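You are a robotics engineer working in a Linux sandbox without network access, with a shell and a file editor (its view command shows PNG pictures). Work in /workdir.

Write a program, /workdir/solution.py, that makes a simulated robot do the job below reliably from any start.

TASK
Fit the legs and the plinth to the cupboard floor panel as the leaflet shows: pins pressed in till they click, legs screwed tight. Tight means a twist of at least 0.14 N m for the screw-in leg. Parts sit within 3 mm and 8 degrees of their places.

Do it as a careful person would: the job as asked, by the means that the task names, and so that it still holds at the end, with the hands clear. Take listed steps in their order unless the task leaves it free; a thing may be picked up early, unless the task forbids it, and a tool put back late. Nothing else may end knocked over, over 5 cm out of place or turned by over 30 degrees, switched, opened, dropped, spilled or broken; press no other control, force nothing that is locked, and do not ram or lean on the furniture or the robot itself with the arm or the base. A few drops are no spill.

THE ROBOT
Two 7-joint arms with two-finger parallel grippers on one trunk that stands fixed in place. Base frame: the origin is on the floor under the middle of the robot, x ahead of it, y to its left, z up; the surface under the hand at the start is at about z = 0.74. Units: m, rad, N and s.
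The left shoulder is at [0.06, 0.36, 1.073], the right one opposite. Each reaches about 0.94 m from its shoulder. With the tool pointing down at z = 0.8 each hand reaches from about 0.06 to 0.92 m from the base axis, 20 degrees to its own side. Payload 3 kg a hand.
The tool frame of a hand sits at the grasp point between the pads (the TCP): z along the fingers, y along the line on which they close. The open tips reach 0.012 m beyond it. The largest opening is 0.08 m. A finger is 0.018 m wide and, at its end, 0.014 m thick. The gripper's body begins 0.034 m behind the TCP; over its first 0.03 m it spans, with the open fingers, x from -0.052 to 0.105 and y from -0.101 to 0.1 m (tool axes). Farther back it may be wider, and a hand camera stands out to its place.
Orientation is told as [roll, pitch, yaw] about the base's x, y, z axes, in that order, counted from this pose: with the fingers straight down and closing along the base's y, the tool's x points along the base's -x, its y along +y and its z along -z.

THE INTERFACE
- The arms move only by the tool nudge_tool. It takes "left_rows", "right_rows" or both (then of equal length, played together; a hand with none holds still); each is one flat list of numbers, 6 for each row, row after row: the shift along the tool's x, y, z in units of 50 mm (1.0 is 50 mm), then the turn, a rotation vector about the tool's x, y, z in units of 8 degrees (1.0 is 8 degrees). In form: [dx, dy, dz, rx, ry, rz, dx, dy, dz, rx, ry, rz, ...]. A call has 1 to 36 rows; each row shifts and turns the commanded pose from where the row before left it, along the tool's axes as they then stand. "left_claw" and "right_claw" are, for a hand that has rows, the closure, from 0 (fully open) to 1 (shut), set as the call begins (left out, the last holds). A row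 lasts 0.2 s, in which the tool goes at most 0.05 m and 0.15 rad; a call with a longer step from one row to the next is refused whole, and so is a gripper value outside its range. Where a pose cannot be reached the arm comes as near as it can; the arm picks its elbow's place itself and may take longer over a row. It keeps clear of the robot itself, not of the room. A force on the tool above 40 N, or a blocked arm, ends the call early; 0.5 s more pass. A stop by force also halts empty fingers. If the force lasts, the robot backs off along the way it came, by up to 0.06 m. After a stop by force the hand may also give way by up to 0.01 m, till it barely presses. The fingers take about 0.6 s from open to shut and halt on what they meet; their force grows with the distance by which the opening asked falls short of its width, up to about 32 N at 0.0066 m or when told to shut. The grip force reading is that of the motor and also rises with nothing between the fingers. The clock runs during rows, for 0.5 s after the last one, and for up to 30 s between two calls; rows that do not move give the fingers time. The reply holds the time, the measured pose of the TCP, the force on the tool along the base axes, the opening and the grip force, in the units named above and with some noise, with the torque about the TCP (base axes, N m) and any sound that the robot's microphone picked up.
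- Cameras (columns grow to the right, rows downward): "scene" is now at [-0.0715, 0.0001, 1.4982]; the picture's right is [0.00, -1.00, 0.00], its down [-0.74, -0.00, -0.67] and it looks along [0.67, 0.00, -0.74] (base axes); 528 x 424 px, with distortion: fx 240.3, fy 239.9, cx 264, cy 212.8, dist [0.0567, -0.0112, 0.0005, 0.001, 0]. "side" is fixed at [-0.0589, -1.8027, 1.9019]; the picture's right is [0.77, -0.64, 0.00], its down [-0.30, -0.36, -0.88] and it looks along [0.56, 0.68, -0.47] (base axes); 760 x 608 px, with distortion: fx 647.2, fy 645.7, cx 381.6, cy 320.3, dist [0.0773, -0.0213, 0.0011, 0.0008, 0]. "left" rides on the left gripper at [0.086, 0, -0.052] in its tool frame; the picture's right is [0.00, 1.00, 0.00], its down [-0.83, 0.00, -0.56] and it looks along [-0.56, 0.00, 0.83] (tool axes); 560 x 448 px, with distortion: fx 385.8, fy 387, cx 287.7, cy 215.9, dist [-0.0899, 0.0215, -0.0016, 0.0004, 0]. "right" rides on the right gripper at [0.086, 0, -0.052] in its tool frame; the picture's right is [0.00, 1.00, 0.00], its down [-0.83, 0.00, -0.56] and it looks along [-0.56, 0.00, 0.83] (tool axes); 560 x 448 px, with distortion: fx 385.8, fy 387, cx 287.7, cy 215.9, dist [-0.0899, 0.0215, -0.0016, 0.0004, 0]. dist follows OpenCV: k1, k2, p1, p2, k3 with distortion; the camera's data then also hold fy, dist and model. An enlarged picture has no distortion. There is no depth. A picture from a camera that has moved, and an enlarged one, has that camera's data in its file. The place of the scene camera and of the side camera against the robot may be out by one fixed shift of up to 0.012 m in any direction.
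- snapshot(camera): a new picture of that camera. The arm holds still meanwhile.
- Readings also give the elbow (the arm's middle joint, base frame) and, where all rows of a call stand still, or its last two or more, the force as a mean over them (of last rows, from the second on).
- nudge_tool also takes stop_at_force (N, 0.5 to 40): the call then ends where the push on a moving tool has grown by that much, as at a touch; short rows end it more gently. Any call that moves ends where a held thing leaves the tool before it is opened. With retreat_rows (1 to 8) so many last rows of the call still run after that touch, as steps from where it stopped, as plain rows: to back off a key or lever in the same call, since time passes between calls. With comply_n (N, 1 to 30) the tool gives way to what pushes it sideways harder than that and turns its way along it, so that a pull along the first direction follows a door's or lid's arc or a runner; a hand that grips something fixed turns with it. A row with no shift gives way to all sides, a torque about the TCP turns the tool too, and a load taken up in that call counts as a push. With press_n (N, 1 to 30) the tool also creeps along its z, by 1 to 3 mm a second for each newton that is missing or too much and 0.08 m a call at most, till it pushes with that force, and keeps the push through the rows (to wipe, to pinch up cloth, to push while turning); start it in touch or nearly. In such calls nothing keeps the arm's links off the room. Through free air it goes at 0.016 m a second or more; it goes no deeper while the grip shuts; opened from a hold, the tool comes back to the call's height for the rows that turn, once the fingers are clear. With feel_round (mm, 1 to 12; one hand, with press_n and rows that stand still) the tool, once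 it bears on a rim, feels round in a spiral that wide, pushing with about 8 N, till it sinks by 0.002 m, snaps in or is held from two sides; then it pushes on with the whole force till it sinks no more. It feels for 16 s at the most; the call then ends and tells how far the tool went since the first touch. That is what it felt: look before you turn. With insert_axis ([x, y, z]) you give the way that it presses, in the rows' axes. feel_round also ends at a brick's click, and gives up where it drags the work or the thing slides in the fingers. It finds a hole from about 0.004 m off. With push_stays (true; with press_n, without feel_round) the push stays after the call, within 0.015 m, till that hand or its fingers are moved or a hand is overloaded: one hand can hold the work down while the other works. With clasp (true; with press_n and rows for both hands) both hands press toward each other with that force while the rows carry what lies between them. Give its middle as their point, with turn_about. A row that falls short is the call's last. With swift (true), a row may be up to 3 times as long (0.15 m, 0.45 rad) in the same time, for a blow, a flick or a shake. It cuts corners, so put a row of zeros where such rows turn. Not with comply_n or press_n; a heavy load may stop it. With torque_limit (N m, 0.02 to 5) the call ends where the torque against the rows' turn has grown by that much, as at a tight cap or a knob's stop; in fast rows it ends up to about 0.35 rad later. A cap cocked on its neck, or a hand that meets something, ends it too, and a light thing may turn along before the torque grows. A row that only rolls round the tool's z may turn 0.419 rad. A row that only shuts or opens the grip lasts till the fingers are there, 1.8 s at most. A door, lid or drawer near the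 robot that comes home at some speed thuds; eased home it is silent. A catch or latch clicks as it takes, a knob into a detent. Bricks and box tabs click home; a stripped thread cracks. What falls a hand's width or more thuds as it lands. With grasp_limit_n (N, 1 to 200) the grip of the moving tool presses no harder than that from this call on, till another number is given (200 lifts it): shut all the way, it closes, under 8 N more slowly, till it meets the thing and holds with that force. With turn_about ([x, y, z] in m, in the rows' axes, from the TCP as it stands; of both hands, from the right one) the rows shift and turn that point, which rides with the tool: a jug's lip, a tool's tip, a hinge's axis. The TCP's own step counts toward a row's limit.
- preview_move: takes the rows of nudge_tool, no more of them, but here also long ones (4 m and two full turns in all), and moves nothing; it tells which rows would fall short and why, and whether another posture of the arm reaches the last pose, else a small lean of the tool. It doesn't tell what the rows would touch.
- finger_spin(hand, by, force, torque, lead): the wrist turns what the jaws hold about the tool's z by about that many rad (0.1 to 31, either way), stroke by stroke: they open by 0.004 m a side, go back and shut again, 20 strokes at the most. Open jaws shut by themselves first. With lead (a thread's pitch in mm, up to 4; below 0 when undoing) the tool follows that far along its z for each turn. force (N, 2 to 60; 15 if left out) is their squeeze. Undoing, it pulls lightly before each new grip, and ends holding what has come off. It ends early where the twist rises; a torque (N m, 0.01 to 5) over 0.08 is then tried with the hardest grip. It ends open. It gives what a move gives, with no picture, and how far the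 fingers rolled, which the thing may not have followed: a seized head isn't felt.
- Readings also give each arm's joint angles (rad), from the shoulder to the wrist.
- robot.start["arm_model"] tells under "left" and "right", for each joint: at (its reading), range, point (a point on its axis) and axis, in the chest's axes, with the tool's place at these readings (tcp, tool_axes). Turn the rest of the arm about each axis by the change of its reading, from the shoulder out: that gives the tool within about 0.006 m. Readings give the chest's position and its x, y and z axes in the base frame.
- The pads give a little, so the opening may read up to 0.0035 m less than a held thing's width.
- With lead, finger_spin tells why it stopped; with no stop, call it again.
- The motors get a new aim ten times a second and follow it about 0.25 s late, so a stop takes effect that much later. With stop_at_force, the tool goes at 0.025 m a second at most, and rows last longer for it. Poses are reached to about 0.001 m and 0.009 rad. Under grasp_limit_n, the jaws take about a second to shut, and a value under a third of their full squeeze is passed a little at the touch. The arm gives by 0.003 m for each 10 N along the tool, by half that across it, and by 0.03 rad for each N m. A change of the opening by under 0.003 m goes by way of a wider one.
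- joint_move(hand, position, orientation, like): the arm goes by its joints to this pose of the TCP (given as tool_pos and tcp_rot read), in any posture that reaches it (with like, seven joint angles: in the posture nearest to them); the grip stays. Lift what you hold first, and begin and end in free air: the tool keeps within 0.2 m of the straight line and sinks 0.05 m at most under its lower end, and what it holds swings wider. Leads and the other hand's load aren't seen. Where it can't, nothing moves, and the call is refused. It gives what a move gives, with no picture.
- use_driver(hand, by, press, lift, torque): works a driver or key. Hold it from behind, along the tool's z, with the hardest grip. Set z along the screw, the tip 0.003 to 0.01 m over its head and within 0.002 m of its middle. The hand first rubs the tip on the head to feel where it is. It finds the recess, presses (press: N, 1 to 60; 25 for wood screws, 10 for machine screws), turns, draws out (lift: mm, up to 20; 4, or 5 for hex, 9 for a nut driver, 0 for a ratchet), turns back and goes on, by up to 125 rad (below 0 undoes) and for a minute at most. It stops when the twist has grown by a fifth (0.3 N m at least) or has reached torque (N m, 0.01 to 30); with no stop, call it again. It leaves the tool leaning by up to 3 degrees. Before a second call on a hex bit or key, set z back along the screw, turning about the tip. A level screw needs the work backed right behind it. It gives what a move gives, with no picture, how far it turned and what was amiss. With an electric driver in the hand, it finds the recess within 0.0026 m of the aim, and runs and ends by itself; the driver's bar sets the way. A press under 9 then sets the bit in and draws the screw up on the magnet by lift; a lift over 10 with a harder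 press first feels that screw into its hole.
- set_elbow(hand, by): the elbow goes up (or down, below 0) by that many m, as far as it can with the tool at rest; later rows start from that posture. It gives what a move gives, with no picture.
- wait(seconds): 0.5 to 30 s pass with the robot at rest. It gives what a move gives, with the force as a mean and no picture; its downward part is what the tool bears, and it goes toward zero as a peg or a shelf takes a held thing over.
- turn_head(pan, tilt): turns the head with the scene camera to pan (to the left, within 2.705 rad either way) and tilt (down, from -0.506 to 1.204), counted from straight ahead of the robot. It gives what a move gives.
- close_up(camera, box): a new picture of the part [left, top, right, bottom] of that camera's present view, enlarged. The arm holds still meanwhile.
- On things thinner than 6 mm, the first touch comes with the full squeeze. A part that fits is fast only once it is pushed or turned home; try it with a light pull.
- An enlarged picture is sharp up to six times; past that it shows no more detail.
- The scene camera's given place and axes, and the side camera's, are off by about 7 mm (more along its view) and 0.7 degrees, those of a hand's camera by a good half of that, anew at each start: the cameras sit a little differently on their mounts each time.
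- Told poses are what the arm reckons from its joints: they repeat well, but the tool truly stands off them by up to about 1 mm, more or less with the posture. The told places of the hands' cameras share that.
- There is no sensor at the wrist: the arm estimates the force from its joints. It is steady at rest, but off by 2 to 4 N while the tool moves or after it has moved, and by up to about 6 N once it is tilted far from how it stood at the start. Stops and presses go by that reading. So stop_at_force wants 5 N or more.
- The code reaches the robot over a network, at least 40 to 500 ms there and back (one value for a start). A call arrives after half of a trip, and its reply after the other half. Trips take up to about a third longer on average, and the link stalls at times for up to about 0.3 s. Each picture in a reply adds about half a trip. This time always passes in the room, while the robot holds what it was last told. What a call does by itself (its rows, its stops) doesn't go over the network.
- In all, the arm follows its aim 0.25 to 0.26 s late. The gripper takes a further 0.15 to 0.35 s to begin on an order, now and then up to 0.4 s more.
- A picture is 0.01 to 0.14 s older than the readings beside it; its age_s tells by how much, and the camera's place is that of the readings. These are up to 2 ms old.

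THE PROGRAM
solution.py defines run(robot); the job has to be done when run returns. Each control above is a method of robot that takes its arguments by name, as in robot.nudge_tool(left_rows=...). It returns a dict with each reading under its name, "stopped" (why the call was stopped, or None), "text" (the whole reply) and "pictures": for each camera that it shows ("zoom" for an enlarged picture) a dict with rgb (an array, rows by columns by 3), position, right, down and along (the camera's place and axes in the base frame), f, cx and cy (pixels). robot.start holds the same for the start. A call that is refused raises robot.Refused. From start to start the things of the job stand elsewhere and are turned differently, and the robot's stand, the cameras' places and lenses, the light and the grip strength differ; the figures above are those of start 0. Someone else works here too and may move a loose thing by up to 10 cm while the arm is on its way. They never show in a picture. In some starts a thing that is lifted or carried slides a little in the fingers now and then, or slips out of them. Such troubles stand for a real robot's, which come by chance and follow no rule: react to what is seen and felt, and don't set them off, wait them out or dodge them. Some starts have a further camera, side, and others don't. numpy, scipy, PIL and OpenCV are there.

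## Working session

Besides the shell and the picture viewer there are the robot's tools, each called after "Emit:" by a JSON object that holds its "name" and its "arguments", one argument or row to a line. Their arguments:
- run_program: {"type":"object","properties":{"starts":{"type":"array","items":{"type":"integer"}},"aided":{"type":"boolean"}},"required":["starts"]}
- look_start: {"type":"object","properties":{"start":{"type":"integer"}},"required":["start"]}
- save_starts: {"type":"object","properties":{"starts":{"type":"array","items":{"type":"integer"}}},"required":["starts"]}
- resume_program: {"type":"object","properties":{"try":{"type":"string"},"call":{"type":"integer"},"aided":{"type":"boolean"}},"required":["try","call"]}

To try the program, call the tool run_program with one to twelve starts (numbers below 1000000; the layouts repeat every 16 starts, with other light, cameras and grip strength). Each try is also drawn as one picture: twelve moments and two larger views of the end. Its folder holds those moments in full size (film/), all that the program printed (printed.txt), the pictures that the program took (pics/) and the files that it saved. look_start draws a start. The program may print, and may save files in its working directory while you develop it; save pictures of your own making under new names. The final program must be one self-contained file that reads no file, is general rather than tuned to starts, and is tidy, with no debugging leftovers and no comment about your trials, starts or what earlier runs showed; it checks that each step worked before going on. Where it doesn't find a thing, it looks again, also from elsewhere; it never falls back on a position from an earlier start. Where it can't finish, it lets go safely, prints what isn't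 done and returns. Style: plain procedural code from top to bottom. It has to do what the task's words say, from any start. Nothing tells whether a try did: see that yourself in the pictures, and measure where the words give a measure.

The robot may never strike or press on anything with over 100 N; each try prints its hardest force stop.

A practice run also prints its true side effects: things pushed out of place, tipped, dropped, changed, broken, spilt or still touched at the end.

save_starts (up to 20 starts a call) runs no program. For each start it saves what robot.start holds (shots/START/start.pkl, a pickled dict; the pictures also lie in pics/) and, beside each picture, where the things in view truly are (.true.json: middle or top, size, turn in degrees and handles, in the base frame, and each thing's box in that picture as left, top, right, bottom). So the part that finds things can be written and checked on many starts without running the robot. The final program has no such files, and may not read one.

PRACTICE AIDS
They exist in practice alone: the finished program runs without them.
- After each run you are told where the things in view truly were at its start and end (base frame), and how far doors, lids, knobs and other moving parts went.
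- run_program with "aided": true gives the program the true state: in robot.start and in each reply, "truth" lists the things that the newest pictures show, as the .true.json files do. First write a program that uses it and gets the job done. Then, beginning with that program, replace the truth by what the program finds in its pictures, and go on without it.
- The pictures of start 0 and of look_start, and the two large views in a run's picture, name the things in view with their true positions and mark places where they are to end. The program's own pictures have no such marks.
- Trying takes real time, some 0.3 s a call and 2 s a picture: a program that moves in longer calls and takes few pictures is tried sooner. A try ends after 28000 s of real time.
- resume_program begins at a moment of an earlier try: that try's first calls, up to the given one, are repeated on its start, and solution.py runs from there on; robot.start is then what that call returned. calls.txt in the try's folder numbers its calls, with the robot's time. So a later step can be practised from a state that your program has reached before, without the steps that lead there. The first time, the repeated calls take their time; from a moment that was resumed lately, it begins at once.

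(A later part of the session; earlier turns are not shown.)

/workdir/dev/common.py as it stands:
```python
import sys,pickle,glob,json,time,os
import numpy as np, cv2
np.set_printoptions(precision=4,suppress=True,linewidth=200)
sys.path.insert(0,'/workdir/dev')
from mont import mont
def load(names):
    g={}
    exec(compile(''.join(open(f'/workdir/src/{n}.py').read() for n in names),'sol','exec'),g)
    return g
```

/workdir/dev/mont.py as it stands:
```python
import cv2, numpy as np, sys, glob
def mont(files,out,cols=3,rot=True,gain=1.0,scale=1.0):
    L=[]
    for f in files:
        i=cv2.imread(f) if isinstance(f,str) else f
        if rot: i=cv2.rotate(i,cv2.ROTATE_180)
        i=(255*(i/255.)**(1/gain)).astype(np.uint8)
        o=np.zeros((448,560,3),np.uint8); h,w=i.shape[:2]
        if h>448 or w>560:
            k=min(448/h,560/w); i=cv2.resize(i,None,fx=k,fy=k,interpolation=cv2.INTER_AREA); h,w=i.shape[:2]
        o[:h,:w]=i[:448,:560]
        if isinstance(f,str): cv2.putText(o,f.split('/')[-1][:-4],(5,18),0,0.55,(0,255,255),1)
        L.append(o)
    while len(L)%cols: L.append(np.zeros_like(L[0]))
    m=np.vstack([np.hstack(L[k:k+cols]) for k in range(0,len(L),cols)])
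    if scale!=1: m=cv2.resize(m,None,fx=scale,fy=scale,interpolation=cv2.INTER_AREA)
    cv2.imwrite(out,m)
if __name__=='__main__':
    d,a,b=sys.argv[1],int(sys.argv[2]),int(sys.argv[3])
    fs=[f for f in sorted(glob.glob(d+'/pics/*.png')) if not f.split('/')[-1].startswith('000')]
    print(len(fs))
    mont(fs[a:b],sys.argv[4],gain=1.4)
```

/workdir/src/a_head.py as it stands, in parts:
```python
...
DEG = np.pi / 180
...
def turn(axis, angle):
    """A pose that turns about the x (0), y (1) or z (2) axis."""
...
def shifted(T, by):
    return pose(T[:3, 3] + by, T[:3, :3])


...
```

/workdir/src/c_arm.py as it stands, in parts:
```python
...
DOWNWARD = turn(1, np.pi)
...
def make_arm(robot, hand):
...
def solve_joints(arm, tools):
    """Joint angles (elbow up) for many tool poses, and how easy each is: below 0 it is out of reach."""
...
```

View /workdir/start0/pics/000_scene.png

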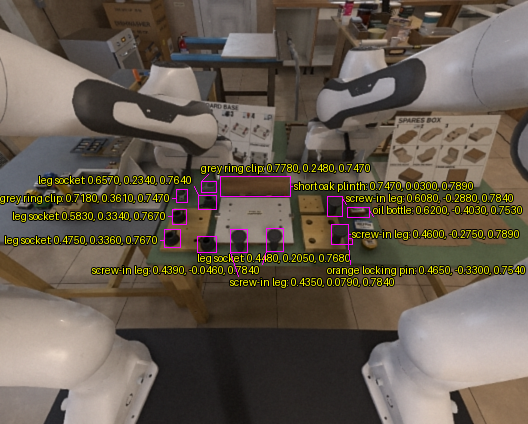

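```bash
cd /workdir && cat > dev/lay.py <<'E'
from common import *
for s in range(16):
    things={}
    for f in glob.glob(f'/workdir/shots/{s}/pics/*.true.json'):
        d=json.load(open(f))
        d=d if isinstance(d,list) else d.get('things',d)
        for t in d:
            things[(t['name'],tuple(t['centre']))]=t
    print('START',s,len(things))
    by={}
    for (n,c),t in sorted(things.items()):
        by.setdefault(n,[]).append('(%.0f,%.0f,%.0f y%s t%s)'%(c[0]*1000,c[1]*1000,c[2]*1000,t.get('yaw'),t.get('tilt')))
    for n,v in by.items(): print('  ',n[:22],' '.join(v))
E
cd dev && python lay.py | head -150; head -c 900 ../shots/0/pics/000_scene.true.json
```

```text
START 0 16
   grey ring clip (718,361,747 y-75.0 t0) (778,248,747 y-137.0 t0)
   leg socket (448,205,768 y-38.0 t2) (475,336,767 y-86.0 t0) (583,334,767 y-93.0 t0) (657,234,764 y33.0 t6)
   oil bottle (620,-403,753 y-86.0 t0)
   orange locking pin (465,-330,754 y150.0 t0) (713,-109,747 y-94.0 t91) (773,-150,754 y134.0 t0) (835,63,754 y147.0 t0)
   screw-in leg (435,79,784 y5.0 t0) (439,-46,784 y-172.0 t0) (460,-275,789 y-90.0 t0) (608,-288,784 y81.0 t0)
   short oak plinth (747,30,789 y-90.0 t0)
START 1 16
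   grey ring clip (730,188,747 y-142.0 t0) (855,299,747 y-93.0 t0)
   leg socket (479,112,765 y-73.0 t27) (525,286,767 y-86.0 t0) (594,148,769 y-103.0 t3) (832,209,762 y39.0 t0)
   orange locking pin (695,-345,754 y-178.0 t0) (707,-123,759 y-41.0 t23) (837,-243,754 y-87.0 t0)
   peg carton (590,-450,753 y-95.0 t0)
   repair wax (510,-450,751 y-82.0 t0)
   screw-in leg (459,-189,784 y-141.0 t0) (600,-325,789 y-90.0 t0) (681,-187,784 y47.0 t0) (812,-341,784 y79.0 t0)
   short oak plinth (797,-20,789 y-90.0 t0)
START 2 16
   grey ring clip (766,270,747 y-73.0 t0) (767,367,747 y165.0 t0)
   leg socket (437,131,767 y-76.0 t27) (475,336,767 y-86.0 t0) (582,249,767 y-84.0 t0) (583,334,767 y-93.0 t0)
   oil bottle (620,-403,753 y-86.0 t0)
   orange locking pin (396,-377,754 y61.0 t0) (702,31,754 y-176.0 t0) (770,-276,754 y70.0 t0)
   peg carton (540,-400,753 y-95.0 t0)
   screw-in leg (442,-53,784 y83.0 t0) (460,-275,789 y-90.0 t0) (460,-188,789 y-90.0 t0) (634,-299,784 y167.0 t0)
   short oak plinth (747,30,789 y-90.0 t0)
START 3 16
   grey ring clip (761,229,747 y131.0 t0) (864,205,747 y180.0 t0)
   leg socket (525,197,767 y-95.0 t0) (525,286,767 y-86.0 t0) (632,199,767 y-84.0 t0) (633,284,767 y-93.0 t0)
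   orange locking pin (470,-101,754 y24.0 t0) (516,-320,759 y-9.0 t0) (733,-196,754 y71.0 t0)
   peg carton (590,-450,753 y-95.0 t0)
   repair wax (510,-450,751 y-82.0 t0)
   screw-in leg (469,-38,784 y-107.0 t0) (480,65,784 y50.0 t0) (487,-159,784 y-171.0 t0) (746,-341,784 y99.0 t0)
   short oak plinth (797,-20,789 y-90.0 t0)
START 4 16
   grey ring clip (791,160,747 y57.0 t0) (803,280,747 y104.0 t0)
   leg socket (404,201,763 y-162.0 t27) (430,-48,764 y-142.0 t12) (531,108,769 y-47.0 t2) (664,158,764 y65.0 t6)
   orange locking pin (402,-265,754 y-9.0 t0) (439,-435,754 y107.0 t0) (695,-244,747 y175.0 t91)
   peg carton (540,-500,753 y-95.0 t0)
   repair wax (460,-500,751 y-82.0 t0)
   screw-in leg (432,-181,784 y-56.0 t0) (460,-375,789 y-90.0 t0) (550,-288,789 y-90.0 t0) (605,-370,784 y-51.0 t0)
   short oak plinth (747,-70,789 y-90.0 t0)
START 5 16
   grey ring clip (736,256,747 y17.0 t0) (811,360,747 y-80.0 t0)
   leg socket (454,366,761 y-8.0 t27) (480,144,762 y49.0 t18) (481,40,765 y-47.0 t27) (525,247,767 y-95.0 t0)
   orange locking pin (654,-162,754 y-146.0 t0) (746,-272,754 y-120.0 t0) (771,-75,754 y132.0 t0) (835,-175,747 y-81.0 t91)
   peg carton (590,-400,753 y-95.0 t0)
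   screw-in leg (477,-79,784 y-97.0 t0) (510,-275,789 y-90.0 t0) (570,-123,781 y-151.0 t40) (656,-286,784 y52.0 t0)
   short oak plinth (860,51,789 y100.0 t0)
START 6 16
   grey ring clip (698,452,747 y-76.0 t0) (784,363,747 y-158.0 t0)
   leg socket (430,258,761 y156.0 t27) (474,436,767 y-86.0 t0) (580,492,762 y-10.0 t16) (638,301,769 y36.0 t2)
   oil bottle (621,-303,753 y-86.0 t0)
   orange locking pin (611,-82,754 y-133.0 t0) (744,-52,754 y24.0 t0) (816,46,754 y48.0 t0)
   screw-in leg (417,51,784 y157.0 t0) (545,-16,776 y29.0 t76) (609,-210,784 y83.0 t0) (736,-205,784 y14.0 t0)
   short oak plinth (747,130,789 y-90.0 t0)
   touch-up pen (695,-303,748 y-97.0 t0)
START 7 16
   grey ring clip (696,219,747 y-55.0 t0) (803,228,747 y-68.0 t0)
   leg socket (424,89,761 y88.0 t16) (578,360,761 y10.0 t15) (582,199,767 y-84.0 t0) (646,79,769 y129.0 t0)
   orange locking pin (478,-381,754 y37.0 t0) (589,-378,754 y-8.0 t0) (644,-372,754 y165.0 t0) (815,-72,754 y157.0 t0)
   peg carton (540,-450,753 y-95.0 t0)
   screw-in leg (395,-133,784 y153.0 t0) (460,-325,789 y-90.0 t0) (460,-238,789 y-90.0 t0) (550,-238,789 y-90.0 t0)
   short oak plinth (747,-20,789 y-90.0 t0)
START 8 16
   grey ring clip (638,235,747 y21.0 t0) (749,219,747 y176.0 t0)
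   leg socket (376,-42,762 y-10.0 t0) (387,97,768 y64.0 t3) (533,234,767 y-93.0 t0) (622,117,761 y-77.0 t27)
   oil bottle (570,-503,753 y-86.0 t0)
   orange locking pin (376,-154,754 y-81.0 t0) (580,-230,754 y170.0 t0) (696,-438,754 y-65.0 t0) (726,-291,754 y-32.0 t0)
   screw-in leg (410,-375,789 y-90.0 t0) (410,-288,789 y-90.0 t0) (500,-375,789 y-90.0 t0) (500,-288,789 y-90.0 t0)
   short oak plinth (697,-70,789 y-90.0 t0)
START 9 16
   grey ring clip (761,359,747 y61.0 t0) (862,262,747 y16.0 t0)
   leg socket (525,347,767 y-95.0 t0) (525,436,767 y-86.0 t0) (633,434,767 y-93.0 t0) (755,445,762 y81.0 t0)
   orange locking pin (445,-136,754 y33.0 t0) (463,81,754 y-118.0 t0) (680,-55,754 y-7.0 t0) (808,-86,754 y73.0 t0)
   repair wax (510,-300,751 y-82.0 t0)
   screw-in leg (491,-17,784 y-3.0 t0) (510,-88,789 y-90.0 t0) (551,-20,776 y48.0 t75) (755,-205,784 y106.0 t0)
   short oak plinth (797,130,789 y-90.0 t0)
START 10 16
   grey ring clip (767,270,747 y104.0 t0) (798,195,747 y93.0 t0)
   leg socket (467,-41,762 y-13.0 t0) (469,146,767 y-8.0 t27) (578,139,769 y100.0 t3) (633,284,767 y-93.0 t0)
   orange locking pin (619,-384,754 y-121.0 t0) (825,-237,754 y-159.0 t0) (896,-89,754 y97.0 t0)
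   peg carton (590,-450,753 y-95.0 t0)
   repair wax (510,-450,751 y-82.0 t0)
   screw-in leg (511,-189,784 y-134.0 t0) (600,-238,789 y-90.0 t0) (674,-335,784 y-175.0 t0) (697,-189,784 y97.0 t0)
   short oak plinth (797,-20,789 y-90.0 t0)
START 11 16
   grey ring clip (700,320,747 y126.0 t0) (796,439,747 y-169.0 t0)
   leg socket (475,436,767 y-86.0 t0) (583,349,767 y-84.0 t0) (583,434,767 y-93.0 t0) (712,195,767 y169.0 t10)
   orange locking pin (418,-8,754 y-162.0 t0) (418,59,754 y-143.0 t0) (719,13,754 y86.0 t0) (744,-119,754 y75.0 t0)
   repair wax (460,-300,751 y-82.0 t0)
   screw-in leg (460,-175,789 y-90.0 t0) (460,-88,789 y-90.0 t0) (550,-175,789 y-90.0 t0) (675,-194,784 y-135.0 t0)
   short oak plinth (777,230,789 y89.0 t0)
START 12 16
   grey ring clip (789,257,747 y87.0 t0) (929,232,747 y-118.0 t0)
   leg socket (575,247,767 y-95.0 t0) (575,336,767 y-86.0 t0) (683,334,767 y-93.0 t0) (803,331,762 y98.0 t0)
   orange locking pin (487,-123,754 y114.0 t0) (542,34,754 y24.0 t0) (593,-144,747 y-12.0 t91) (851,-231,754 y-41.0 t0)
   repair wax (560,-400,751 y-82.0 t0)
   screw-in leg (560,-275,789 y-90.0 t0) (560,-188,789 y-90.0 t0) (650,-275,789 y-90.0 t0) (650,-188,789 y-90.0 t0)
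   short oak plinth (847,30,789 y-90.0 t0)
START 13 16
   grey ring clip (831,171,747 y7.0 t0) (846,31,747 y-164.0 t0)
   leg socket (400,254,761 y179.0 t27) (446,92,765 y-48.0 t27) (648,27,769 y147.0 t0) (699,204,762 y-48.0 t0)
   oil bottle (621,-503,753 y-86.0 t0)
   orange locking pin (660,-232,754 y-68.0 t0) (711,-76,747 y-80.0 t91)
   peg carton (540,-500,753 y-95.0 t0)
   repair wax (460,-500,751 y-82.0 t0)
   screw-in leg (424,-165,784 y-30.0 t0) (460,-375,789 y-90.0 t0) (537,-242,784 y45.0 t0) (692,-394,784 y157.0 t0)
   short oak plinth (747,-70,789 y-90.0 t0)
START 14 16
   grey ring clip (686,333,747 y-101.0 t0) (784,258,747 y42.0 t0)
   leg socket (430,48,762 y93.0 t17) (475,336,767 y-86.0 t0) (650,230,765 y68.0 t27) (802,350,762 y-89.0 t0)
   oil bottle (620,-403,753 y-86.0 t0)
   orange locking pin (441,-60,754 y117.0 t0) (521,-134,754 y176.0 t0) (775,-215,754 y156.0 t0)
   peg carton (540,-400,753 y-95.0 t0)
   screw-in leg (453,-141,784 y-111.0 t0) (460,-275,789 y-90.0 t0) (550,-188,789 y-90.0 t0) (682,-310,784 y2.0 t0)
   short oak plinth (747,30,789 y-90.0 t0)
START 15 16
   grey ring clip (683,197,747 y45.0 t0) (776,267,747 y-179.0 t0)
   leg socket (464,160,768 y-51.0 t2) (475,286,767 y-86.0 t0) (582,199,767 y-84.0 t0) (668,307,762 y-20.0 t0)
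   orange locking pin (419,-175,754 y-61.0 t0) (510,-179,754 y83.0 t0) (711,-112,747 y101.0 t91) (740,-301,754 y-53.0 t0)
   repair wax (460,-450,751 y-82.0 t0)
   screw-in leg (438,-52,784 y33.0 t0) (471,-377,784 y2.0 t0) (550,-325,789 y-90.0 t0) (613,-192,784 y63.0 t0)
   short oak plinth (747,-20,789 y-90.0 t0)
{"time_s": 0.0, "things": [{"name": "leg socket", "centre": [0.475, 0.336, 0.767], "size": [0.056, 0.075, 0.045], "yaw": -86.0, "tilt": 0, "foot_top_z": [0.745, 0.79], "box": [164, 229, 180, 247]}, {"name": "leg socket", "centre": [0.448, 0.205, 0.768], "size": [0.056, 0.075, 0.045], "yaw": -38.0, "tilt": 2, "foot_top_z": [0.744, 0.793], "box": [197, 236, 216, 252]}, {"name": "leg socket", "centre": [0.583, 0.334, 0.767], "size": [0.056, 0.075, 0.045], "yaw": -93.0, "tilt": 0, "foot_top_z": [0.745, 0.79], "box": [172, 209, 186, 224]}, {"name": "leg socket", "centre": [0.657, 0.234, 0.764], "size": [0.056, 0.075, 0.045], "yaw": 33.0, "tilt": 6, "foot_top_z": [0.736, 0.791], "box": [198, 195, 216, 209]}, {"name": "grey ring clip", "centre": [0.718, 0.361, 0.747], "size": [0.047, 0.069, 0.014], "yaw": -75.0, "tilt": 0, "foot_top_z": [0.74, 0.754], "box": [176, 189, 187, 202]}, {"name": "gre
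```

```bash
cd /workdir && cut -c1-230 runs/007_start15/printed.txt | tail -75; tail -30 runs/007_start15/calls.txt | cut -c1-200
```

```text
go err [0.7 0.2 1.3] left [531.8  86.  861. ] [0.005, 0.0, -1.576] F [-0.5, -2.4, 1.7] M [0.37, -0.23, 0.09] o 0.0562 0.1 {'stopped': None, 'time': 31.4, 'arrived': np.True_}
[ 7.36434914e-02 -3.06731495e-01 -2.92961273e-01  1.20775584e+01
 -3.05066454e+00 -1.43235650e+02] 0.8499594121328463
   truth [([0.54, 0.084, 0.769], -98.0, 0)]
go err [ 0.5 -0.   0.9] left [531.7  85.5 786.3] [0.004, 0.0, -1.571] F [0.2, -2.5, 0.7] M [0.28, -0.03, -0.11] o 0.0562 0.1 {'stopped': None, 'time': 33.1, 'arrived': np.True_}
stay left [531.   84.9 787.5] [0.009, -0.005, -1.572] F [-5.9, -2.4, 7.8] M [0.25, -0.2, 0.12] o 0.0367 39.6 {'stopped': None, 'time': 35.1, 'arrived': np.True_}
go err [-0.3 -0.7  2. ] left [530.9  84.8 787.4] [0.009, -0.004, -1.433] F [-6.2, -2.9, 4.4] M [0.33, -0.37, 0.07] o 0.0367 40.3 {'stopped': None, 'time': 36.1, 'arrived': np.True_}
    TEXT []
stay left [530.8  84.8 787.5] [0.007, -0.002, -1.431] F [-2.2, -2.1, 0.9] M [0.31, -0.3, 0.0] o 0.0556 0.0 {'stopped': None, 'time': 37.8, 'arrived': np.True_}
go err [ 0.1 -0.2  0.5] left [531.3  85.3 865.9] [0.002, -0.002, -1.575] F [-0.7, -1.7, 0.4] M [0.16, -0.22, -0.1] o 0.0556 0.1 {'stopped': None, 'time': 38.9, 'arrived': np.True_}
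[ -0.21152885  -1.13302709  -0.34806842  11.18410694  -3.1099935
 -49.3229571 ] 0.83366983120872
   truth [([0.54, 0.084, 0.769], -93.0, 0)]
go err [ 0.5  0.2 -0.7] left [ 350.5  420.2 1049.3] [-0.005, -0.004, -0.002] F [0.3, -2.2, -0.6] M [0.32, -0.09, -0.05] o 0.0556 0.0 {'stopped': None, 'time': 42.2, 'arrived': np.True_}
go err [-0.3  0.5  0.6] right [ 739.7 -300.5  866.6] [0.0, 0.004, 0.0] F [-0.7, 0.6, 1.0] M [-0.26, -0.12, 0.15] o 0.0801 0.1 {'stopped': None, 'time': 44.9, 'arrived': np.True_}
pre [ 0.74155133 -0.30094573  0.75542509 -0.00140814 -0.02291675 -0.06792713] 0.9426574896630565
go err [-0.1 -0.7  0.2] right [ 741.2 -301.6  797.6] [0.0, 0.004, 0.0] F [-0.8, 1.3, -0.2] M [-0.26, -0.11, 0.22] o 0.0354 0.1 {'stopped': None, 'time': 46.3, 'arrived': np.True_}
go err [-0.4 -0.5  0.7] right [ 740.9 -301.4  768.1] [0.0, 0.004, 0.0] F [-0.2, 1.0, -0.6] M [-0.33, -0.05, 0.12] o 0.0354 0.0 {'stopped': None, 'time': 47.8, 'arrived': np.True_}
   exact [ 0.6 -0.7 -0.8 -2.   5.  -0. ]
   exact [-0.5  0.7  0.3  0.  -3.   0. ]
   exact [-0.1 -0.4  0.5 -1.  -3.   0. ]
stay right [ 741.6 -300.6  767.7] [-0.002, -0.005, 0.0] F [0.8, 0.4, -0.1] M [-0.07, 0.05, 0.34] o 0.0127 40.0 {'stopped': None, 'time': 51.6, 'arrived': np.True_}
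go err [ 0.  -0.1  0.4] right [ 741.3 -301.   797.8] [0.0, 0.0, 0.0] F [-0.2, -0.4, -0.3] M [0.08, 0.08, -0.04] o 0.0127 40.1 {'stopped': None, 'time': 53.1, 'arrived': np.True_}
go err [0.3 0.1 0.4] right [ 741.6 -300.8  877.8] [0.0, 0.002, 0.0] F [0.1, -1.4, -1.5] M [-0.07, 0.07, 0.16] o 0.0127 40.5 {'stopped': None, 'time': 54.2, 'arrived': np.True_}
held [ -3.2   0.9   3.6 -23.8 -56.8 -23.4] 0.8326030675435487 in tool [3.3 0.8 8.8]
go err [1.4 0.2 1. ] right [572.5  83.8 881.9] [-0.002, 0.0, 0.0] F [1.1, -0.8, -1.0] M [-0.05, 0.06, 0.03] o 0.0127 39.7 {'stopped': None, 'time': 57.1, 'arrived': np.True_}
go err [0.6 0.6 1.4] right [571.7  84.2 792.3] [0.0, 0.0, 0.0] F [-0.2, 0.2, -0.6] M [-0.1, -0.11, 0.37] o 0.0127 40.0 {'stopped': None, 'time': 58.8, 'arrived': np.True_}
stay right [571.6  84.  792.1] [0.0, 0.0, 0.0] F [0.0, -0.1, -1.0] M [0.02, -0.03, 0.32] o 0.0127 40.2 {'stopped': None, 'time': 59.8, 'arrived': np.True_}
stay right [571.6  84.  792.1] [0.0, 0.0, 0.0] F [-0.1, -0.1, -0.9] M [0.06, 0.0, 0.33] o 0.0127 40.1 {'stopped': None, 'time': 60.9, 'arrived': np.True_}
stay right [571.6  84.  792.1] [0.0, 0.0, 0.0] F [-0.2, -0.3, -0.9] M [0.14, 0.0, 0.39] o 0.0127 40.0 {'stopped': None, 'time': 61.9, 'arrived': np.True_}
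go err [0.7 0.5 2.8] right [571.8  84.1 790.7] [0.0, 0.0, 0.0] F [-1.5, -0.5, 2.8] M [-0.14, -0.15, 0.22] o 0.0125 40.5 {'stopped': None, 'time': 62.8, 'arrived': np.True_}
    TEXT []
stay right [571.9  84.2 790.7] [0.0, 0.0, 0.0] F [-1.4, -0.4, 2.5] M [-0.08, -0.16, 0.25] o 0.0125 40.5 {'stopped': None, 'time': 63.8, 'arrived': np.True_}
   dz 0.017 [ 0.76846642  0.56577344 19.75817321]
go err [1.1 0.8 4.7] right [572.2  84.4 790.6] [0.0, 0.0, 0.0] F [-2.3, -1.4, 5.7] M [-0.08, -0.13, 0.23] o 0.0125 39.8 {'stopped': None, 'time': 64.7, 'arrived': np.False_}
    TEXT []
stay right [572.2  84.5 790.6] [0.0, 0.0, 0.0] F [-2.2, -1.2, 5.5] M [-0.09, -0.08, 0.29] o 0.0125 40.1 {'stopped': None, 'time': 65.8, 'arrived': np.True_}
   dz 0.015000000000000001 [ 1.06788641  0.8666375  19.65903448]
go err [1.1 0.9 6.7] right [572.2  84.5 790.6] [0.004, -0.005, 0.0] F [-2.9, -3.4, 17.8] M [-0.14, 0.02, 0.17] o 0.0127 39.7 {'stopped': None, 'time': 66.6, 'arrived': np.False_}
    TEXT []
stay right [572.3  84.7 790.4] [0.004, -0.005, 0.0] F [-2.6, -2.9, 17.7] M [-0.19, 0.03, 0.11] o 0.0127 39.9 {'stopped': None, 'time': 67.7, 'arrived': np.True_}
   dz 0.013000000000000001 [ 1.21161907  1.10225268 19.44619758]
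go err [1.7 1.3 8.1] right [572.8  84.9 790. ] [0.007, -0.009, 0.0] F [-4.4, -3.8, 32.0] M [-0.16, -0.02, 0.28] o 0.0127 40.0 {'stopped': None, 'time': 68.5, 'arrived': np.False_}
    TEXT []
stay right [572.8  85.  790. ] [0.007, -0.009, 0.0] F [-3.9, -3.4, 31.9] M [-0.13, 0.05, 0.27] o 0.0127 40.4 {'stopped': None, 'time': 69.6, 'arrived': np.True_}
   dz 0.011000000000000001 [ 1.74679603  1.4302616  19.03702874]
   truth [([0.571, 0.085, 0.777], -53.0, 1)]
go err [ 0.1  0.2 -2. ] right [572.9  85.2 790. ] [0.007, -0.011, 0.0] F [-1.8, -2.5, 28.3] M [-0.07, 0.03, 0.2] o 0.0127 39.9 {'stopped': None, 'time': 70.7, 'arrived': np.True_}
stay right [572.9  85.3 790. ] [0.007, -0.011, 0.0] F [-1.6, -2.2, 28.3] M [-0.01, 0.03, 0.24] o 0.0127 39.8 {'stopped': None, 'time': 71.8, 'arrived': np.True_}
go err [ 0.1  0.4 -3.9] right [572.9  85.4 790.1] [0.007, -0.011, 0.0] F [-0.4, -1.2, 24.4] M [-0.07, -0.13, 0.24] o 0.0127 40.0 {'stopped': None, 'time': 72.6, 'arrived': np.True_}
stay right [572.8  85.4 790.1] [0.007, -0.011, 0.0] F [-0.5, -1.2, 24.4] M [-0.06, -0.11, 0.25] o 0.0127 40.1 {'stopped': None, 'time': 73.7, 'arrived': np.True_}
stay right [572.8  85.3 790. ] [0.007, -0.011, 0.0] F [-0.4, 0.6, -0.4] M [-0.12, 0.05, 0.13] o 0.0317 0.0 {'stopped': None, 'time': 75.4, 'arrived': np.False_}
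go err [ -3.4  -2.5 -14.3] right [569.4  82.8 795.7] [-0.001, 0.007, 0.0] F [-0.5, 0.3, -1.2] M [-0.01, -0.26, 0.21] o 0.0317 0.1 {'stopped': None, 'time': 76.4, 'arrived': np.False_}
stay right [569.4  82.7 795.5] [-0.001, 0.007, 0.0] F [-0.4, 0.4, -0.9] M [-0.06, -0.18, 0.28] o 0.0 30.9 {'stopped': None, 'time': 77.7, 'arrived': np.True_}
   truth []
go err [ 0.5 -0.5 -0.4] right [568.3  83.9 793.8] [-0.002, -0.002, 0.0] F [-0.2, -0.2, -1.4] M [-0.01, -0.11, 0.19] o 0.0 31.3 {'stopped': None, 'time': 78.8, 'arrived': np.True_}
go err [ 0.8 -0.2 -0.1] right [568.6  84.2 782.1] [-0.002, -0.002, 0.0] F [0.2, -0.1, -1.7] M [-0.01, 0.12, 0.24] o 0.0 31.2 {'stopped': None, 'time': 80.3, 'arrived': np.True_}
    TEXT []
stay right [568.5  84.2 775.6] [-0.002, -0.002, 0.0] F [-0.6, 0.3, -1.2] M [-0.25, -0.13, 0.19] o 0.0 1.0 {'stopped': 'stopped in row 3 (right hand): the force on the tool passed its limit at 40 N (the readings are from after the 
    TEXT ['stops so far: 1, the hardest at 40 N', 'stopped in row 3 (right hand): the force on the tool passed its limit at 40 N (the readings are from after the stop); the commanded pose is now the measured one']
   truth []
stay right [568.8  84.5 775.5] [0.0, -0.002, 0.004] F [-9.6, -8.4, 23.1] M [-0.26, 0.18, 0.24] o 0.0 0.1 {'stopped': None, 'time': 83.9, 'stops so far': '1, the hardest at 40 N', 'arrived': np.True_}
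    TEXT ['stops so far: 1, the hardest at 40 N']
   truth []
stay right [568.9  84.5 775.5] [0.0, -0.002, 0.004] F [-12.5, -11.4, 31.3] M [-0.36, 0.21, 0.34] o 0.0 0.1 {'stopped': None, 'time': 86.4, 'stops so far': '1, the hardest at 40 N', 'arrived': np.True_}
    TEXT ['stops so far: 1, the hardest at 40 N']
   truth []
stay right [568.9  84.5 775.5] [0.0, -0.002, 0.004] F [-12.4, -11.4, 31.2] M [-0.31, 0.18, 0.32] o 0.0 0.2 {'stopped': None, 'time': 87.7, 'stops so far': '1, the hardest at 40 N', 'arrived': np.True_}
stay right [568.9  84.5 775.5] [0.0, -0.002, 0.004] F [-12.6, -11.4, 31.3] M [-0.3, 0.18, 0.33] o 0.0 0.0 {'stopped': None, 'time': 88.8, 'stops so far': '1, the hardest at 40 N', 'arrived': np.True_}
go err [ -0.5  -0.2 -16. ] right [568.4  84.3 779.5] [-0.002, -0.002, 0.0] F [0.1, 0.5, -0.9] M [-0.07, -0.04, 0.08] o 0.0 0.0 {'stopped': None, 'time': 89.6, 'stops so far': '1, the hardest at 40 N', 'arrived': np.False_}
stay right [568.5  84.3 779.9] [-0.002, -0.002, 0.0] F [0.1, 0.8, -0.7] M [-0.14, 0.04, -0.04] o 0.0 0.1 {'stopped': None, 'time': 90.7, 'stops so far': '1, the hardest at 40 N', 'arrived': np.True_}
go err [ 0.1 -0.2 -0.5] right [568.5  84.1 799. ] [-0.002, -0.002, 0.0] F [1.4, 1.3, -0.9] M [-0.2, 0.14, 0.07] o 0.0 0.1 {'stopped': None, 'time': 91.6, 'stops so far': '1, the hardest at 40 N', 'arrived': np.True_}
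51 62.8 s nudge_tool
52 63.8 s nudge_tool
53 64.7 s nudge_tool
54 65.8 s nudge_tool
55 66.6 s nudge_tool
56 67.7 s nudge_tool
57 68.5 s nudge_tool
58 69.6 s nudge_tool
59 69.7 s close_up
60 70.7 s nudge_tool
61 71.8 s nudge_tool
62 72.6 s nudge_tool
63 73.7 s nudge_tool
64 75.4 s nudge_tool
65 76.4 s nudge_tool
66 77.7 s nudge_tool
67 77.8 s close_up
68 78.8 s nudge_tool
69 80.3 s nudge_tool
70 81.4 s nudge_tool
71 81.6 s close_up
72 83.9 s nudge_tool
73 84.1 s close_up
74 86.4 s nudge_tool
75 86.6 s close_up
76 87.7 s nudge_tool
77 88.8 s nudge_tool
78 89.6 s nudge_tool
79 90.7 s nudge_tool
80 91.6 s nudge_tool
```

```bash
cd /workdir && cat runs/00[4567]_start15/printed.txt | grep -o "'stopped': '[^}]*" | sed 's/[0-9.]\+/#/g' | cut -c1-400 | sort | uniq -c | sort -rn | head -20; grep -h "spin" runs/005_start15/printed.txt | cut -c1-700 | head -4
```

```text
      6 'stopped': 'the twist at the wrist rose to the torque asked for', 'time': #, 'fingers rolled': #, 'strokes': #
      1 'stopped': 'stopped in row # (right hand): the force on the tool passed its limit at # N (the readings are from after the stop); the commanded pose is now the measured one', 'time': #, 'stops so far': '#, the hardest at # N', 'stopped in row # (right hand)': 'the force on the tool passed its limit at # N (the readings are from after the stop); the commanded pose is now the measured one', 'arrived'
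spin right [529.2  84.  859.6] [-0.019, -0.017, 1.064] F [-0.7, -0.2, -0.9] M [0.01, -0.19, 0.12] o 0.0692 0.1 {'stopped': None, 'time': 172.9, 'fingers rolled': 12.008, 'strokes': 6}
spin right [527.6  84.6 858. ] [-0.037, -0.014, 1.344] F [-0.2, 0.8, -0.6] M [-0.06, 0.0, -0.02] o 0.0699 0.1 {'stopped': 'the twist at the wrist rose to the torque asked for', 'time': 211.6, 'fingers rolled': 6.72, 'strokes': 5}
```

```bash
cd /workdir && grep -n -i -B3 -A3 "over goal" runs/005_start15/printed.txt | cut -c1-420 | head -70
```

```text
18-   exact [-0.3  0.9  0.6 -2.5  6.8 -4. ]
19-   exact [-0.6 -0.4 -0.7 -3.4 -1.3  5. ]
20-go err [-0.5 -0.4 12.1] left [530.4  85.2 795.1] [0.004, -0.007, -0.257] F [-0.1, -1.7, -0.3] M [0.23, 0.05, -0.15] o 0.0372 40.3 {'stopped': "stopped in row 4 (left hand): the force on the tool changed by as much as was asked; the commanded pose now lies on the row's line, as far along as the tool got", 'time': 22.0, 'stopped in row 4 (left hand)': "the force on the tool changed by as much as was asked; the comma
21:socket z over goal [-0.93773465 -0.09101011 10.16885156]
22-stay left [530.5  85.6 784.9] [0.01, -0.004, -0.259] F [-10.6, 2.8, 18.6] M [0.12, -0.07, 0.13] o 0.0372 40.2 {'stopped': None, 'time': 23.8, 'arrived': np.False_}
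23:socket z over goal [-0.85481236  0.48107056 -0.02604117]
24-stay left [530.4  85.7 784.9] [0.009, -0.003, -0.257] F [-1.1, -1.2, 1.3] M [0.09, -0.12, 0.03] o 0.0562 0.0 {'stopped': None, 'time': 25.9, 'arrived': np.True_}
25-go err [ 0.3  0.7 -7.4] left [530.8  86.3 877.5] [0.009, -0.003, -0.257] F [-0.2, -2.8, 0.2] M [0.31, -0.07, 0.02] o 0.0562 0.1 {'stopped': None, 'time': 27.3, 'arrived': np.False_}
26-placed [ -0.20125288   0.43039134  -0.37584738   4.31557843   5.87669004
--
51-   exact [-0.4 -0.2  0.7  3.3  2.5  8.4]
52-   exact [-0.4 -0.  -0.6  3.   0.7 -2.7]
53-go err [-0.9 -0.5 14.5] right [568.7  80.3 783.1] [0.023, -0.033, 0.197] F [0.2, 0.0, 1.8] M [-0.02, 0.13, 0.19] o 0.0127 40.0 {'stopped': "stopped in row 4 (right hand): the force on the tool changed by as much as was asked; the commanded pose now lies on the row's line, as far along as the tool got", 'time': 53.0, 'stopped in row 4 (right hand)': "the force on the tool changed by as much as was asked; the comman
54:pin over goal [-0.07792949  0.46903844 11.52350137]
55-stay right [569.   81.5 782.5] [0.024, -0.035, 0.199] F [-2.8, -1.1, 12.2] M [-0.17, 0.1, 0.07] o 0.0127 40.0 {'stopped': None, 'time': 54.8, 'arrived': np.True_}
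56:pin over goal [ 0.23744024  1.68140828 10.92385387]
57-stay right [569.9  82.6 782.2] [0.022, -0.03, 0.191] F [-5.3, -2.2, 21.2] M [-0.2, 0.07, 0.08] o 0.0127 40.3 {'stopped': None, 'time': 56.7, 'arrived': np.True_}
58:pin over goal [ 1.10029401  2.75665668 10.62348302]
59-stay right [569.4  84.8 775.7] [0.023, -0.031, 0.192] F [-7.1, -1.6, 27.4] M [-0.08, 0.19, 0.41] o 0.0127 40.2 {'stopped': None, 'time': 58.5, 'arrived': np.False_}
60:pin over goal [0.6071089  4.96747607 4.12404489]
61-stay right [570.1  84.7 774.7] [0.023, -0.031, 0.192] F [1.1, -0.6, 0.3] M [-0.06, 0.05, 0.3] o 0.0317 0.1 {'stopped': None, 'time': 60.2, 'arrived': np.True_}
62-go err [  0.6  -3.7 -15.3] right [570.   81.1 860.4] [0.019, -0.028, 0.194] F [-0.1, -0.4, 0.1] M [0.09, 0.09, 0.21] o 0.0317 0.0 {'stopped': None, 'time': 61.6, 'arrived': np.False_}
63-    truth orange locking pin [0.711, -0.112, 0.747] 101.0 91
--
84-   exact [ 0.1  0.4 -0.2  0.6 -2.6 -1.6]
85-   exact [ 0.5  0.1  0.7  1.6  5.4 -1.6]
86-go err [ 0.7 -0.5  1.5] left [532.1  85.8 778.6] [-0.005, -0.004, -0.009] F [0.5, -1.4, 3.5] M [0.33, -0.02, 0.01] o 0.0463 40.5 {'stopped': "stopped in row 9 (left hand): the force on the tool changed by as much as was asked; the commanded pose now lies on the row's line, as far along as the tool got", 'time': 89.7, 'stopped in row 9 (left hand)': "the force on the tool changed by as much as was asked; the comman
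87:clip over goal [0.70957084 0.62576189 0.11659584]
88-stay left [532.3  85.6 778.6] [-0.003, -0.004, -0.007] F [-1.8, -0.5, 10.0] M [0.38, -0.01, -0.03] o 0.0463 39.6 {'stopped': None, 'time': 91.5, 'arrived': np.True_}
89:clip over goal [0.91018866 0.4557754  0.11830279]
90-stay left [532.4  85.5 778.5] [-0.003, -0.005, -0.007] F [-3.3, 1.4, 19.3] M [0.45, 0.02, -0.05] o 0.0463 39.8 {'stopped': None, 'time': 93.4, 'arrived': np.True_}
91:clip over goal [1.02570237 0.35691352 0.01820868]
92-stay left [532.3  85.5 778.6] [-0.003, -0.004, -0.007] F [-1.1, -1.8, 3.3] M [0.3, -0.11, 0.01] o 0.0681 0.0 {'stopped': None, 'time': 95.2, 'arrived': np.True_}
93-go err [-0.8  0.3 -7.8] left [531.6  85.8 870.7] [-0.003, -0.005, -0.007] F [-0.9, -1.4, 1.1] M [0.29, -0.06, -0.1] o 0.0681 0.1 {'stopped': None, 'time': 96.4, 'arrived': np.False_}
94-    truth grey ring clip [0.52, 0.086, 0.77] -90.0 0
--
113-   exact [-0.2 -0.2 -0.9 -2.7 -8.1 -1. ]
114-   exact [ 0.9 -0.2  0.1  1.5  1.9  6. ]
115-go err [-1.8  1.  12.8] right [531.   85.1 864.8] [0.0, -0.014, 0.506] F [-1.0, -2.0, -0.8] M [-0.03, -0.06, 0.22] o 0.0546 40.4 {'stopped': "stopped in row 6 (right hand): the force on the tool changed by as much as was asked; the commanded pose now lies on the row's line, as far along as the tool got", 'time': 121.5, 'stopped in row 6 (right hand)': "the force on the tool changed by as much as was asked; the co
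116:leg over goal [-0.17306278  0.86960199 12.64862126]
117-spin right [529.2  84.  859.6] [-0.019, -0.017, 1.064] F [-0.7, -0.2, -0.9] M [0.01, -0.19, 0.12] o 0.0692 0.1 {'stopped': None, 'time': 172.9, 'fingers rolled': 12.008, 'strokes': 6}
118:leg over goal [-0.98370236 -0.80160348  7.4495259 ]
119-    truth screw-in leg [0.53, 0.085, 0.819] 127.0 0
120-    truth screw-in leg [0.438, -0.052, 0.784] 33.0 0
121-    truth screw-in leg [0.471, -0.377, 0.784] 2.0 0
122-    truth screw-in leg [0.55, -0.325, 0.789] -90.0 0
123-    truth yellow cross screwdriver [0.606, 0.675, 0.833] -90.0 1
124-spin right [527.6  84.6 858. ] [-0.037, -0.014, 1.344] F [-0.2, 0.8, -0.6] M [-0.06, 0.0, -0.02] o 0.0699 0.1 {'stopped': 'the twist at the wrist rose to the torque asked for', 'time': 211.6, 'fingers rolled': 6.72, 'strokes': 5}
125:leg over goal [-1.50739661 -0.41279955  5.87240044]
126-    truth screw-in leg [0.53, 0.085, 0.814] 91.0 0
127-    truth screw-in leg [0.438, -0.052, 0.784] 33.0 0
128-    truth screw-in leg [0.471, -0.377, 0.784] 2.0 0
```

```bash
cd /workdir && cat > dev/t_views.py <<'E'
from common import *
g=load(['a_head','b_shape','c_arm','d_edge']);globals().update(g)
def view_tool(arm,eye,yaw,lean):
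    # camera at eye; tool yawed, pitched so that the camera looks `lean` ahead of straight down
    T=turn(2,yaw)@turn(1,0.594-lean)@DOWNWARD
    return shifted(T,np.array(eye)-(T@arm.lens)[:3,3])
for s in range(16):
    st=pickle.load(open(f'/workdir/shots/{s}/start.pkl','rb'))
    print(s,st['left_tool_pos'],st['right_tool_pos'],st['left_tcp_rot'],st['right_tcp_rot'],st['chest position'])
arm=make_arm(Record(start=st),'left')
print(arm.limits)
for eye in [(0.45,0.26,1.1),(0.6,0.26,1.1),(0.72,0.26,1.1),(0.86,0.29,1.1),(0.81,0.39,1.1),(0.86,0.03,1.1),(0.6,0.0,1.1),(0.45,-0.07,1.1),(0.6,0.1,1.18)]:
    yaws=np.arange(-180,180,30)
    print(eye,dict(zip(yaws.tolist(),np.round(solve_joints(arm,np.array([view_tool(arm,eye,y*DEG,0) for y in yaws]))[1],2).tolist())))
E
cd dev && python t_views.py
```

```text
0 [0.4889, 0.181, 1.049] [0.5759, -0.2328, 1.056] [0.002, 0.0, -0.001] [0.0, 0.0, 0.0] [-0.0, -0.0001, 1.073]
1 [0.5215, 0.2032, 1.0518] [0.4574, -0.2355, 1.0754] [0.0, 0.002, -0.001] [0.0, -0.002, 0.0] [0.0, 0.0002, 1.0731]
2 [0.5376, 0.2044, 0.9984] [0.6074, -0.3152, 1.0581] [0.0, 0.0, 0.002] [0.0, 0.0, 0.0] [0.0, 0.0, 1.0729]
3 [0.5, 0.2703, 1.056] [0.5055, -0.2198, 0.9876] [-0.002, 0.0, -0.002] [0.0, 0.0, -0.002] [-0.0001, -0.0001, 1.0729]
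4 [0.4814, 0.0598, 1.0381] [0.4594, -0.3726, 1.0689] [0.0, -0.002, -0.002] [0.0, 0.0, 0.0] [0.0001, 0.0, 1.073]
5 [0.5483, 0.2535, 1.0345] [0.5473, -0.178, 1.0168] [0.0, -0.002, 0.0] [0.0, 0.002, 0.002] [-0.0, -0.0, 1.0731]
6 [0.4539, 0.3286, 1.0768] [0.6578, -0.1546, 1.0284] [0.0, 0.0, 0.0] [0.0, 0.0, 0.002] [0.0, 0.0, 1.0731]
7 [0.6011, 0.1743, 1.0393] [0.5058, -0.2478, 1.0262] [0.0, 0.002, 0.0] [0.0, 0.002, -0.002] [0.0001, 0.0, 1.073]
8 [0.4818, 0.0536, 1.0412] [0.5272, -0.3395, 0.9915] [0.0, 0.0, -0.002] [0.0, 0.002, 0.0] [0.0001, 0.0001, 1.073]
9 [0.4676, 0.3873, 1.0282] [0.4806, -0.067, 0.9843] [0.0, 0.0, 0.0] [0.002, 0.0, -0.002] [-0.0001, -0.0001, 1.0731]
10 [0.6181, 0.2494, 0.9835] [0.5289, -0.2761, 1.0582] [0.0, 0.002, -0.002] [0.0, 0.0, 0.0] [0.0, 0.0, 1.0731]
11 [0.4093, 0.3268, 1.0135] [0.48, -0.068, 1.0464] [0.0, 0.0, 0.0] [0.0, -0.002, 0.0] [0.0, -0.0, 1.0731]
12 [0.6071, 0.3169, 1.0831] [0.5216, -0.1439, 0.9853] [0.0, 0.0, 0.0] [0.0, -0.001, -0.002] [0.0001, -0.0001, 1.0731]
13 [0.4899, 0.1841, 1.0785] [0.5401, -0.3019, 0.9891] [0.002, 0.002, 0.002] [0.0, 0.0, 0.0] [-0.0, 0.0, 1.0731]
14 [0.5815, 0.3119, 0.987] [0.5443, -0.1657, 1.0051] [0.0, 0.002, 0.0] [0.0, 0.0, 0.0] [-0.0001, -0.0004, 1.0729]
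15 [0.6117, 0.3008, 1.0678] [0.4765, -0.2078, 0.9912] [0.0, 0.0, 0.0] [0.0, 0.0, 0.0] [0.0, -0.0001, 1.0729]
[[-2.8623  2.8623]
 [-1.7279  1.7279]
 [-2.8623  2.8623]
 [ 0.1047  3.0369]
 [-2.8623  2.8623]
 [-0.576   3.1241]
 [-3.6477  2.0769]]
(0.45, 0.26, 1.1) {-180: -0.18, -150: 0.02, -120: 0.26, -90: 0.52, -60: 0.74, -30: 0.86, 0: 0.87, 30: 0.74, 60: 0.53, 90: 0.28, 120: 0.04, 150: -0.49}
(0.6, 0.26, 1.1) {-180: 0.27, -150: 0.43, -120: 0.67, -90: 0.98, -60: 0.91, -30: 0.67, 0: 0.63, 30: 0.82, 60: 1.07, 90: 0.76, 120: 0.5, 150: -0.77}
(0.72, 0.26, 1.1) {-180: 0.6, -150: 0.81, -120: 1.08, -90: 0.71, -60: 0.06, -30: -1.0, 0: -1.0, 30: -1.0, 60: 0.49, 90: 0.74, 120: 0.41, 150: -0.66}
(0.86, 0.29, 1.1) {-180: 0.66, -150: 0.86, -120: 0.47, -90: -1.0, -60: -1.0, -30: -1.0, 0: -1.0, 30: -1.0, 60: -1.0, 90: -1.0, 120: 0.24, 150: -0.5}
(0.81, 0.39, 1.1) {-180: 0.32, -150: 0.92, -120: 0.88, -90: 0.37, -60: -1.0, -30: -1.0, 0: -1.0, 30: -1.0, 60: -1.0, 90: 0.24, 120: 0.42, 150: -0.77}
(0.86, 0.03, 1.1) {-180: 0.62, -150: 0.19, -120: -1.0, -90: -1.0, -60: -1.0, -30: -1.0, 0: -1.0, 30: -1.0, 60: -1.0, 90: -1.0, 120: -0.66, 150: 0.15}
(0.6, 0.0, 1.1) {-180: 0.71, -150: 0.95, -120: 0.88, -90: 0.39, -60: -1.0, -30: -1.0, 0: -1.0, 30: 0.53, 60: 0.81, 90: 0.49, 120: -0.82, 150: 0.55}
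(0.45, -0.07, 1.1) {-180: 0.58, -150: 0.85, -120: 1.01, -90: 0.66, -60: 0.41, -30: 0.44, 0: 0.73, 30: 1.04, 60: 0.74, 90: 0.39, 120: -0.49, 150: 0.41}
(0.6, 0.1, 1.18) {-180: 0.54, -150: 0.77, -120: 1.09, -90: 0.7, -60: 0.24, -30: -1.0, 0: 0.09, 30: 0.58, 60: 0.86, 90: 0.51, 120: -0.83, 150: 0.15}
```

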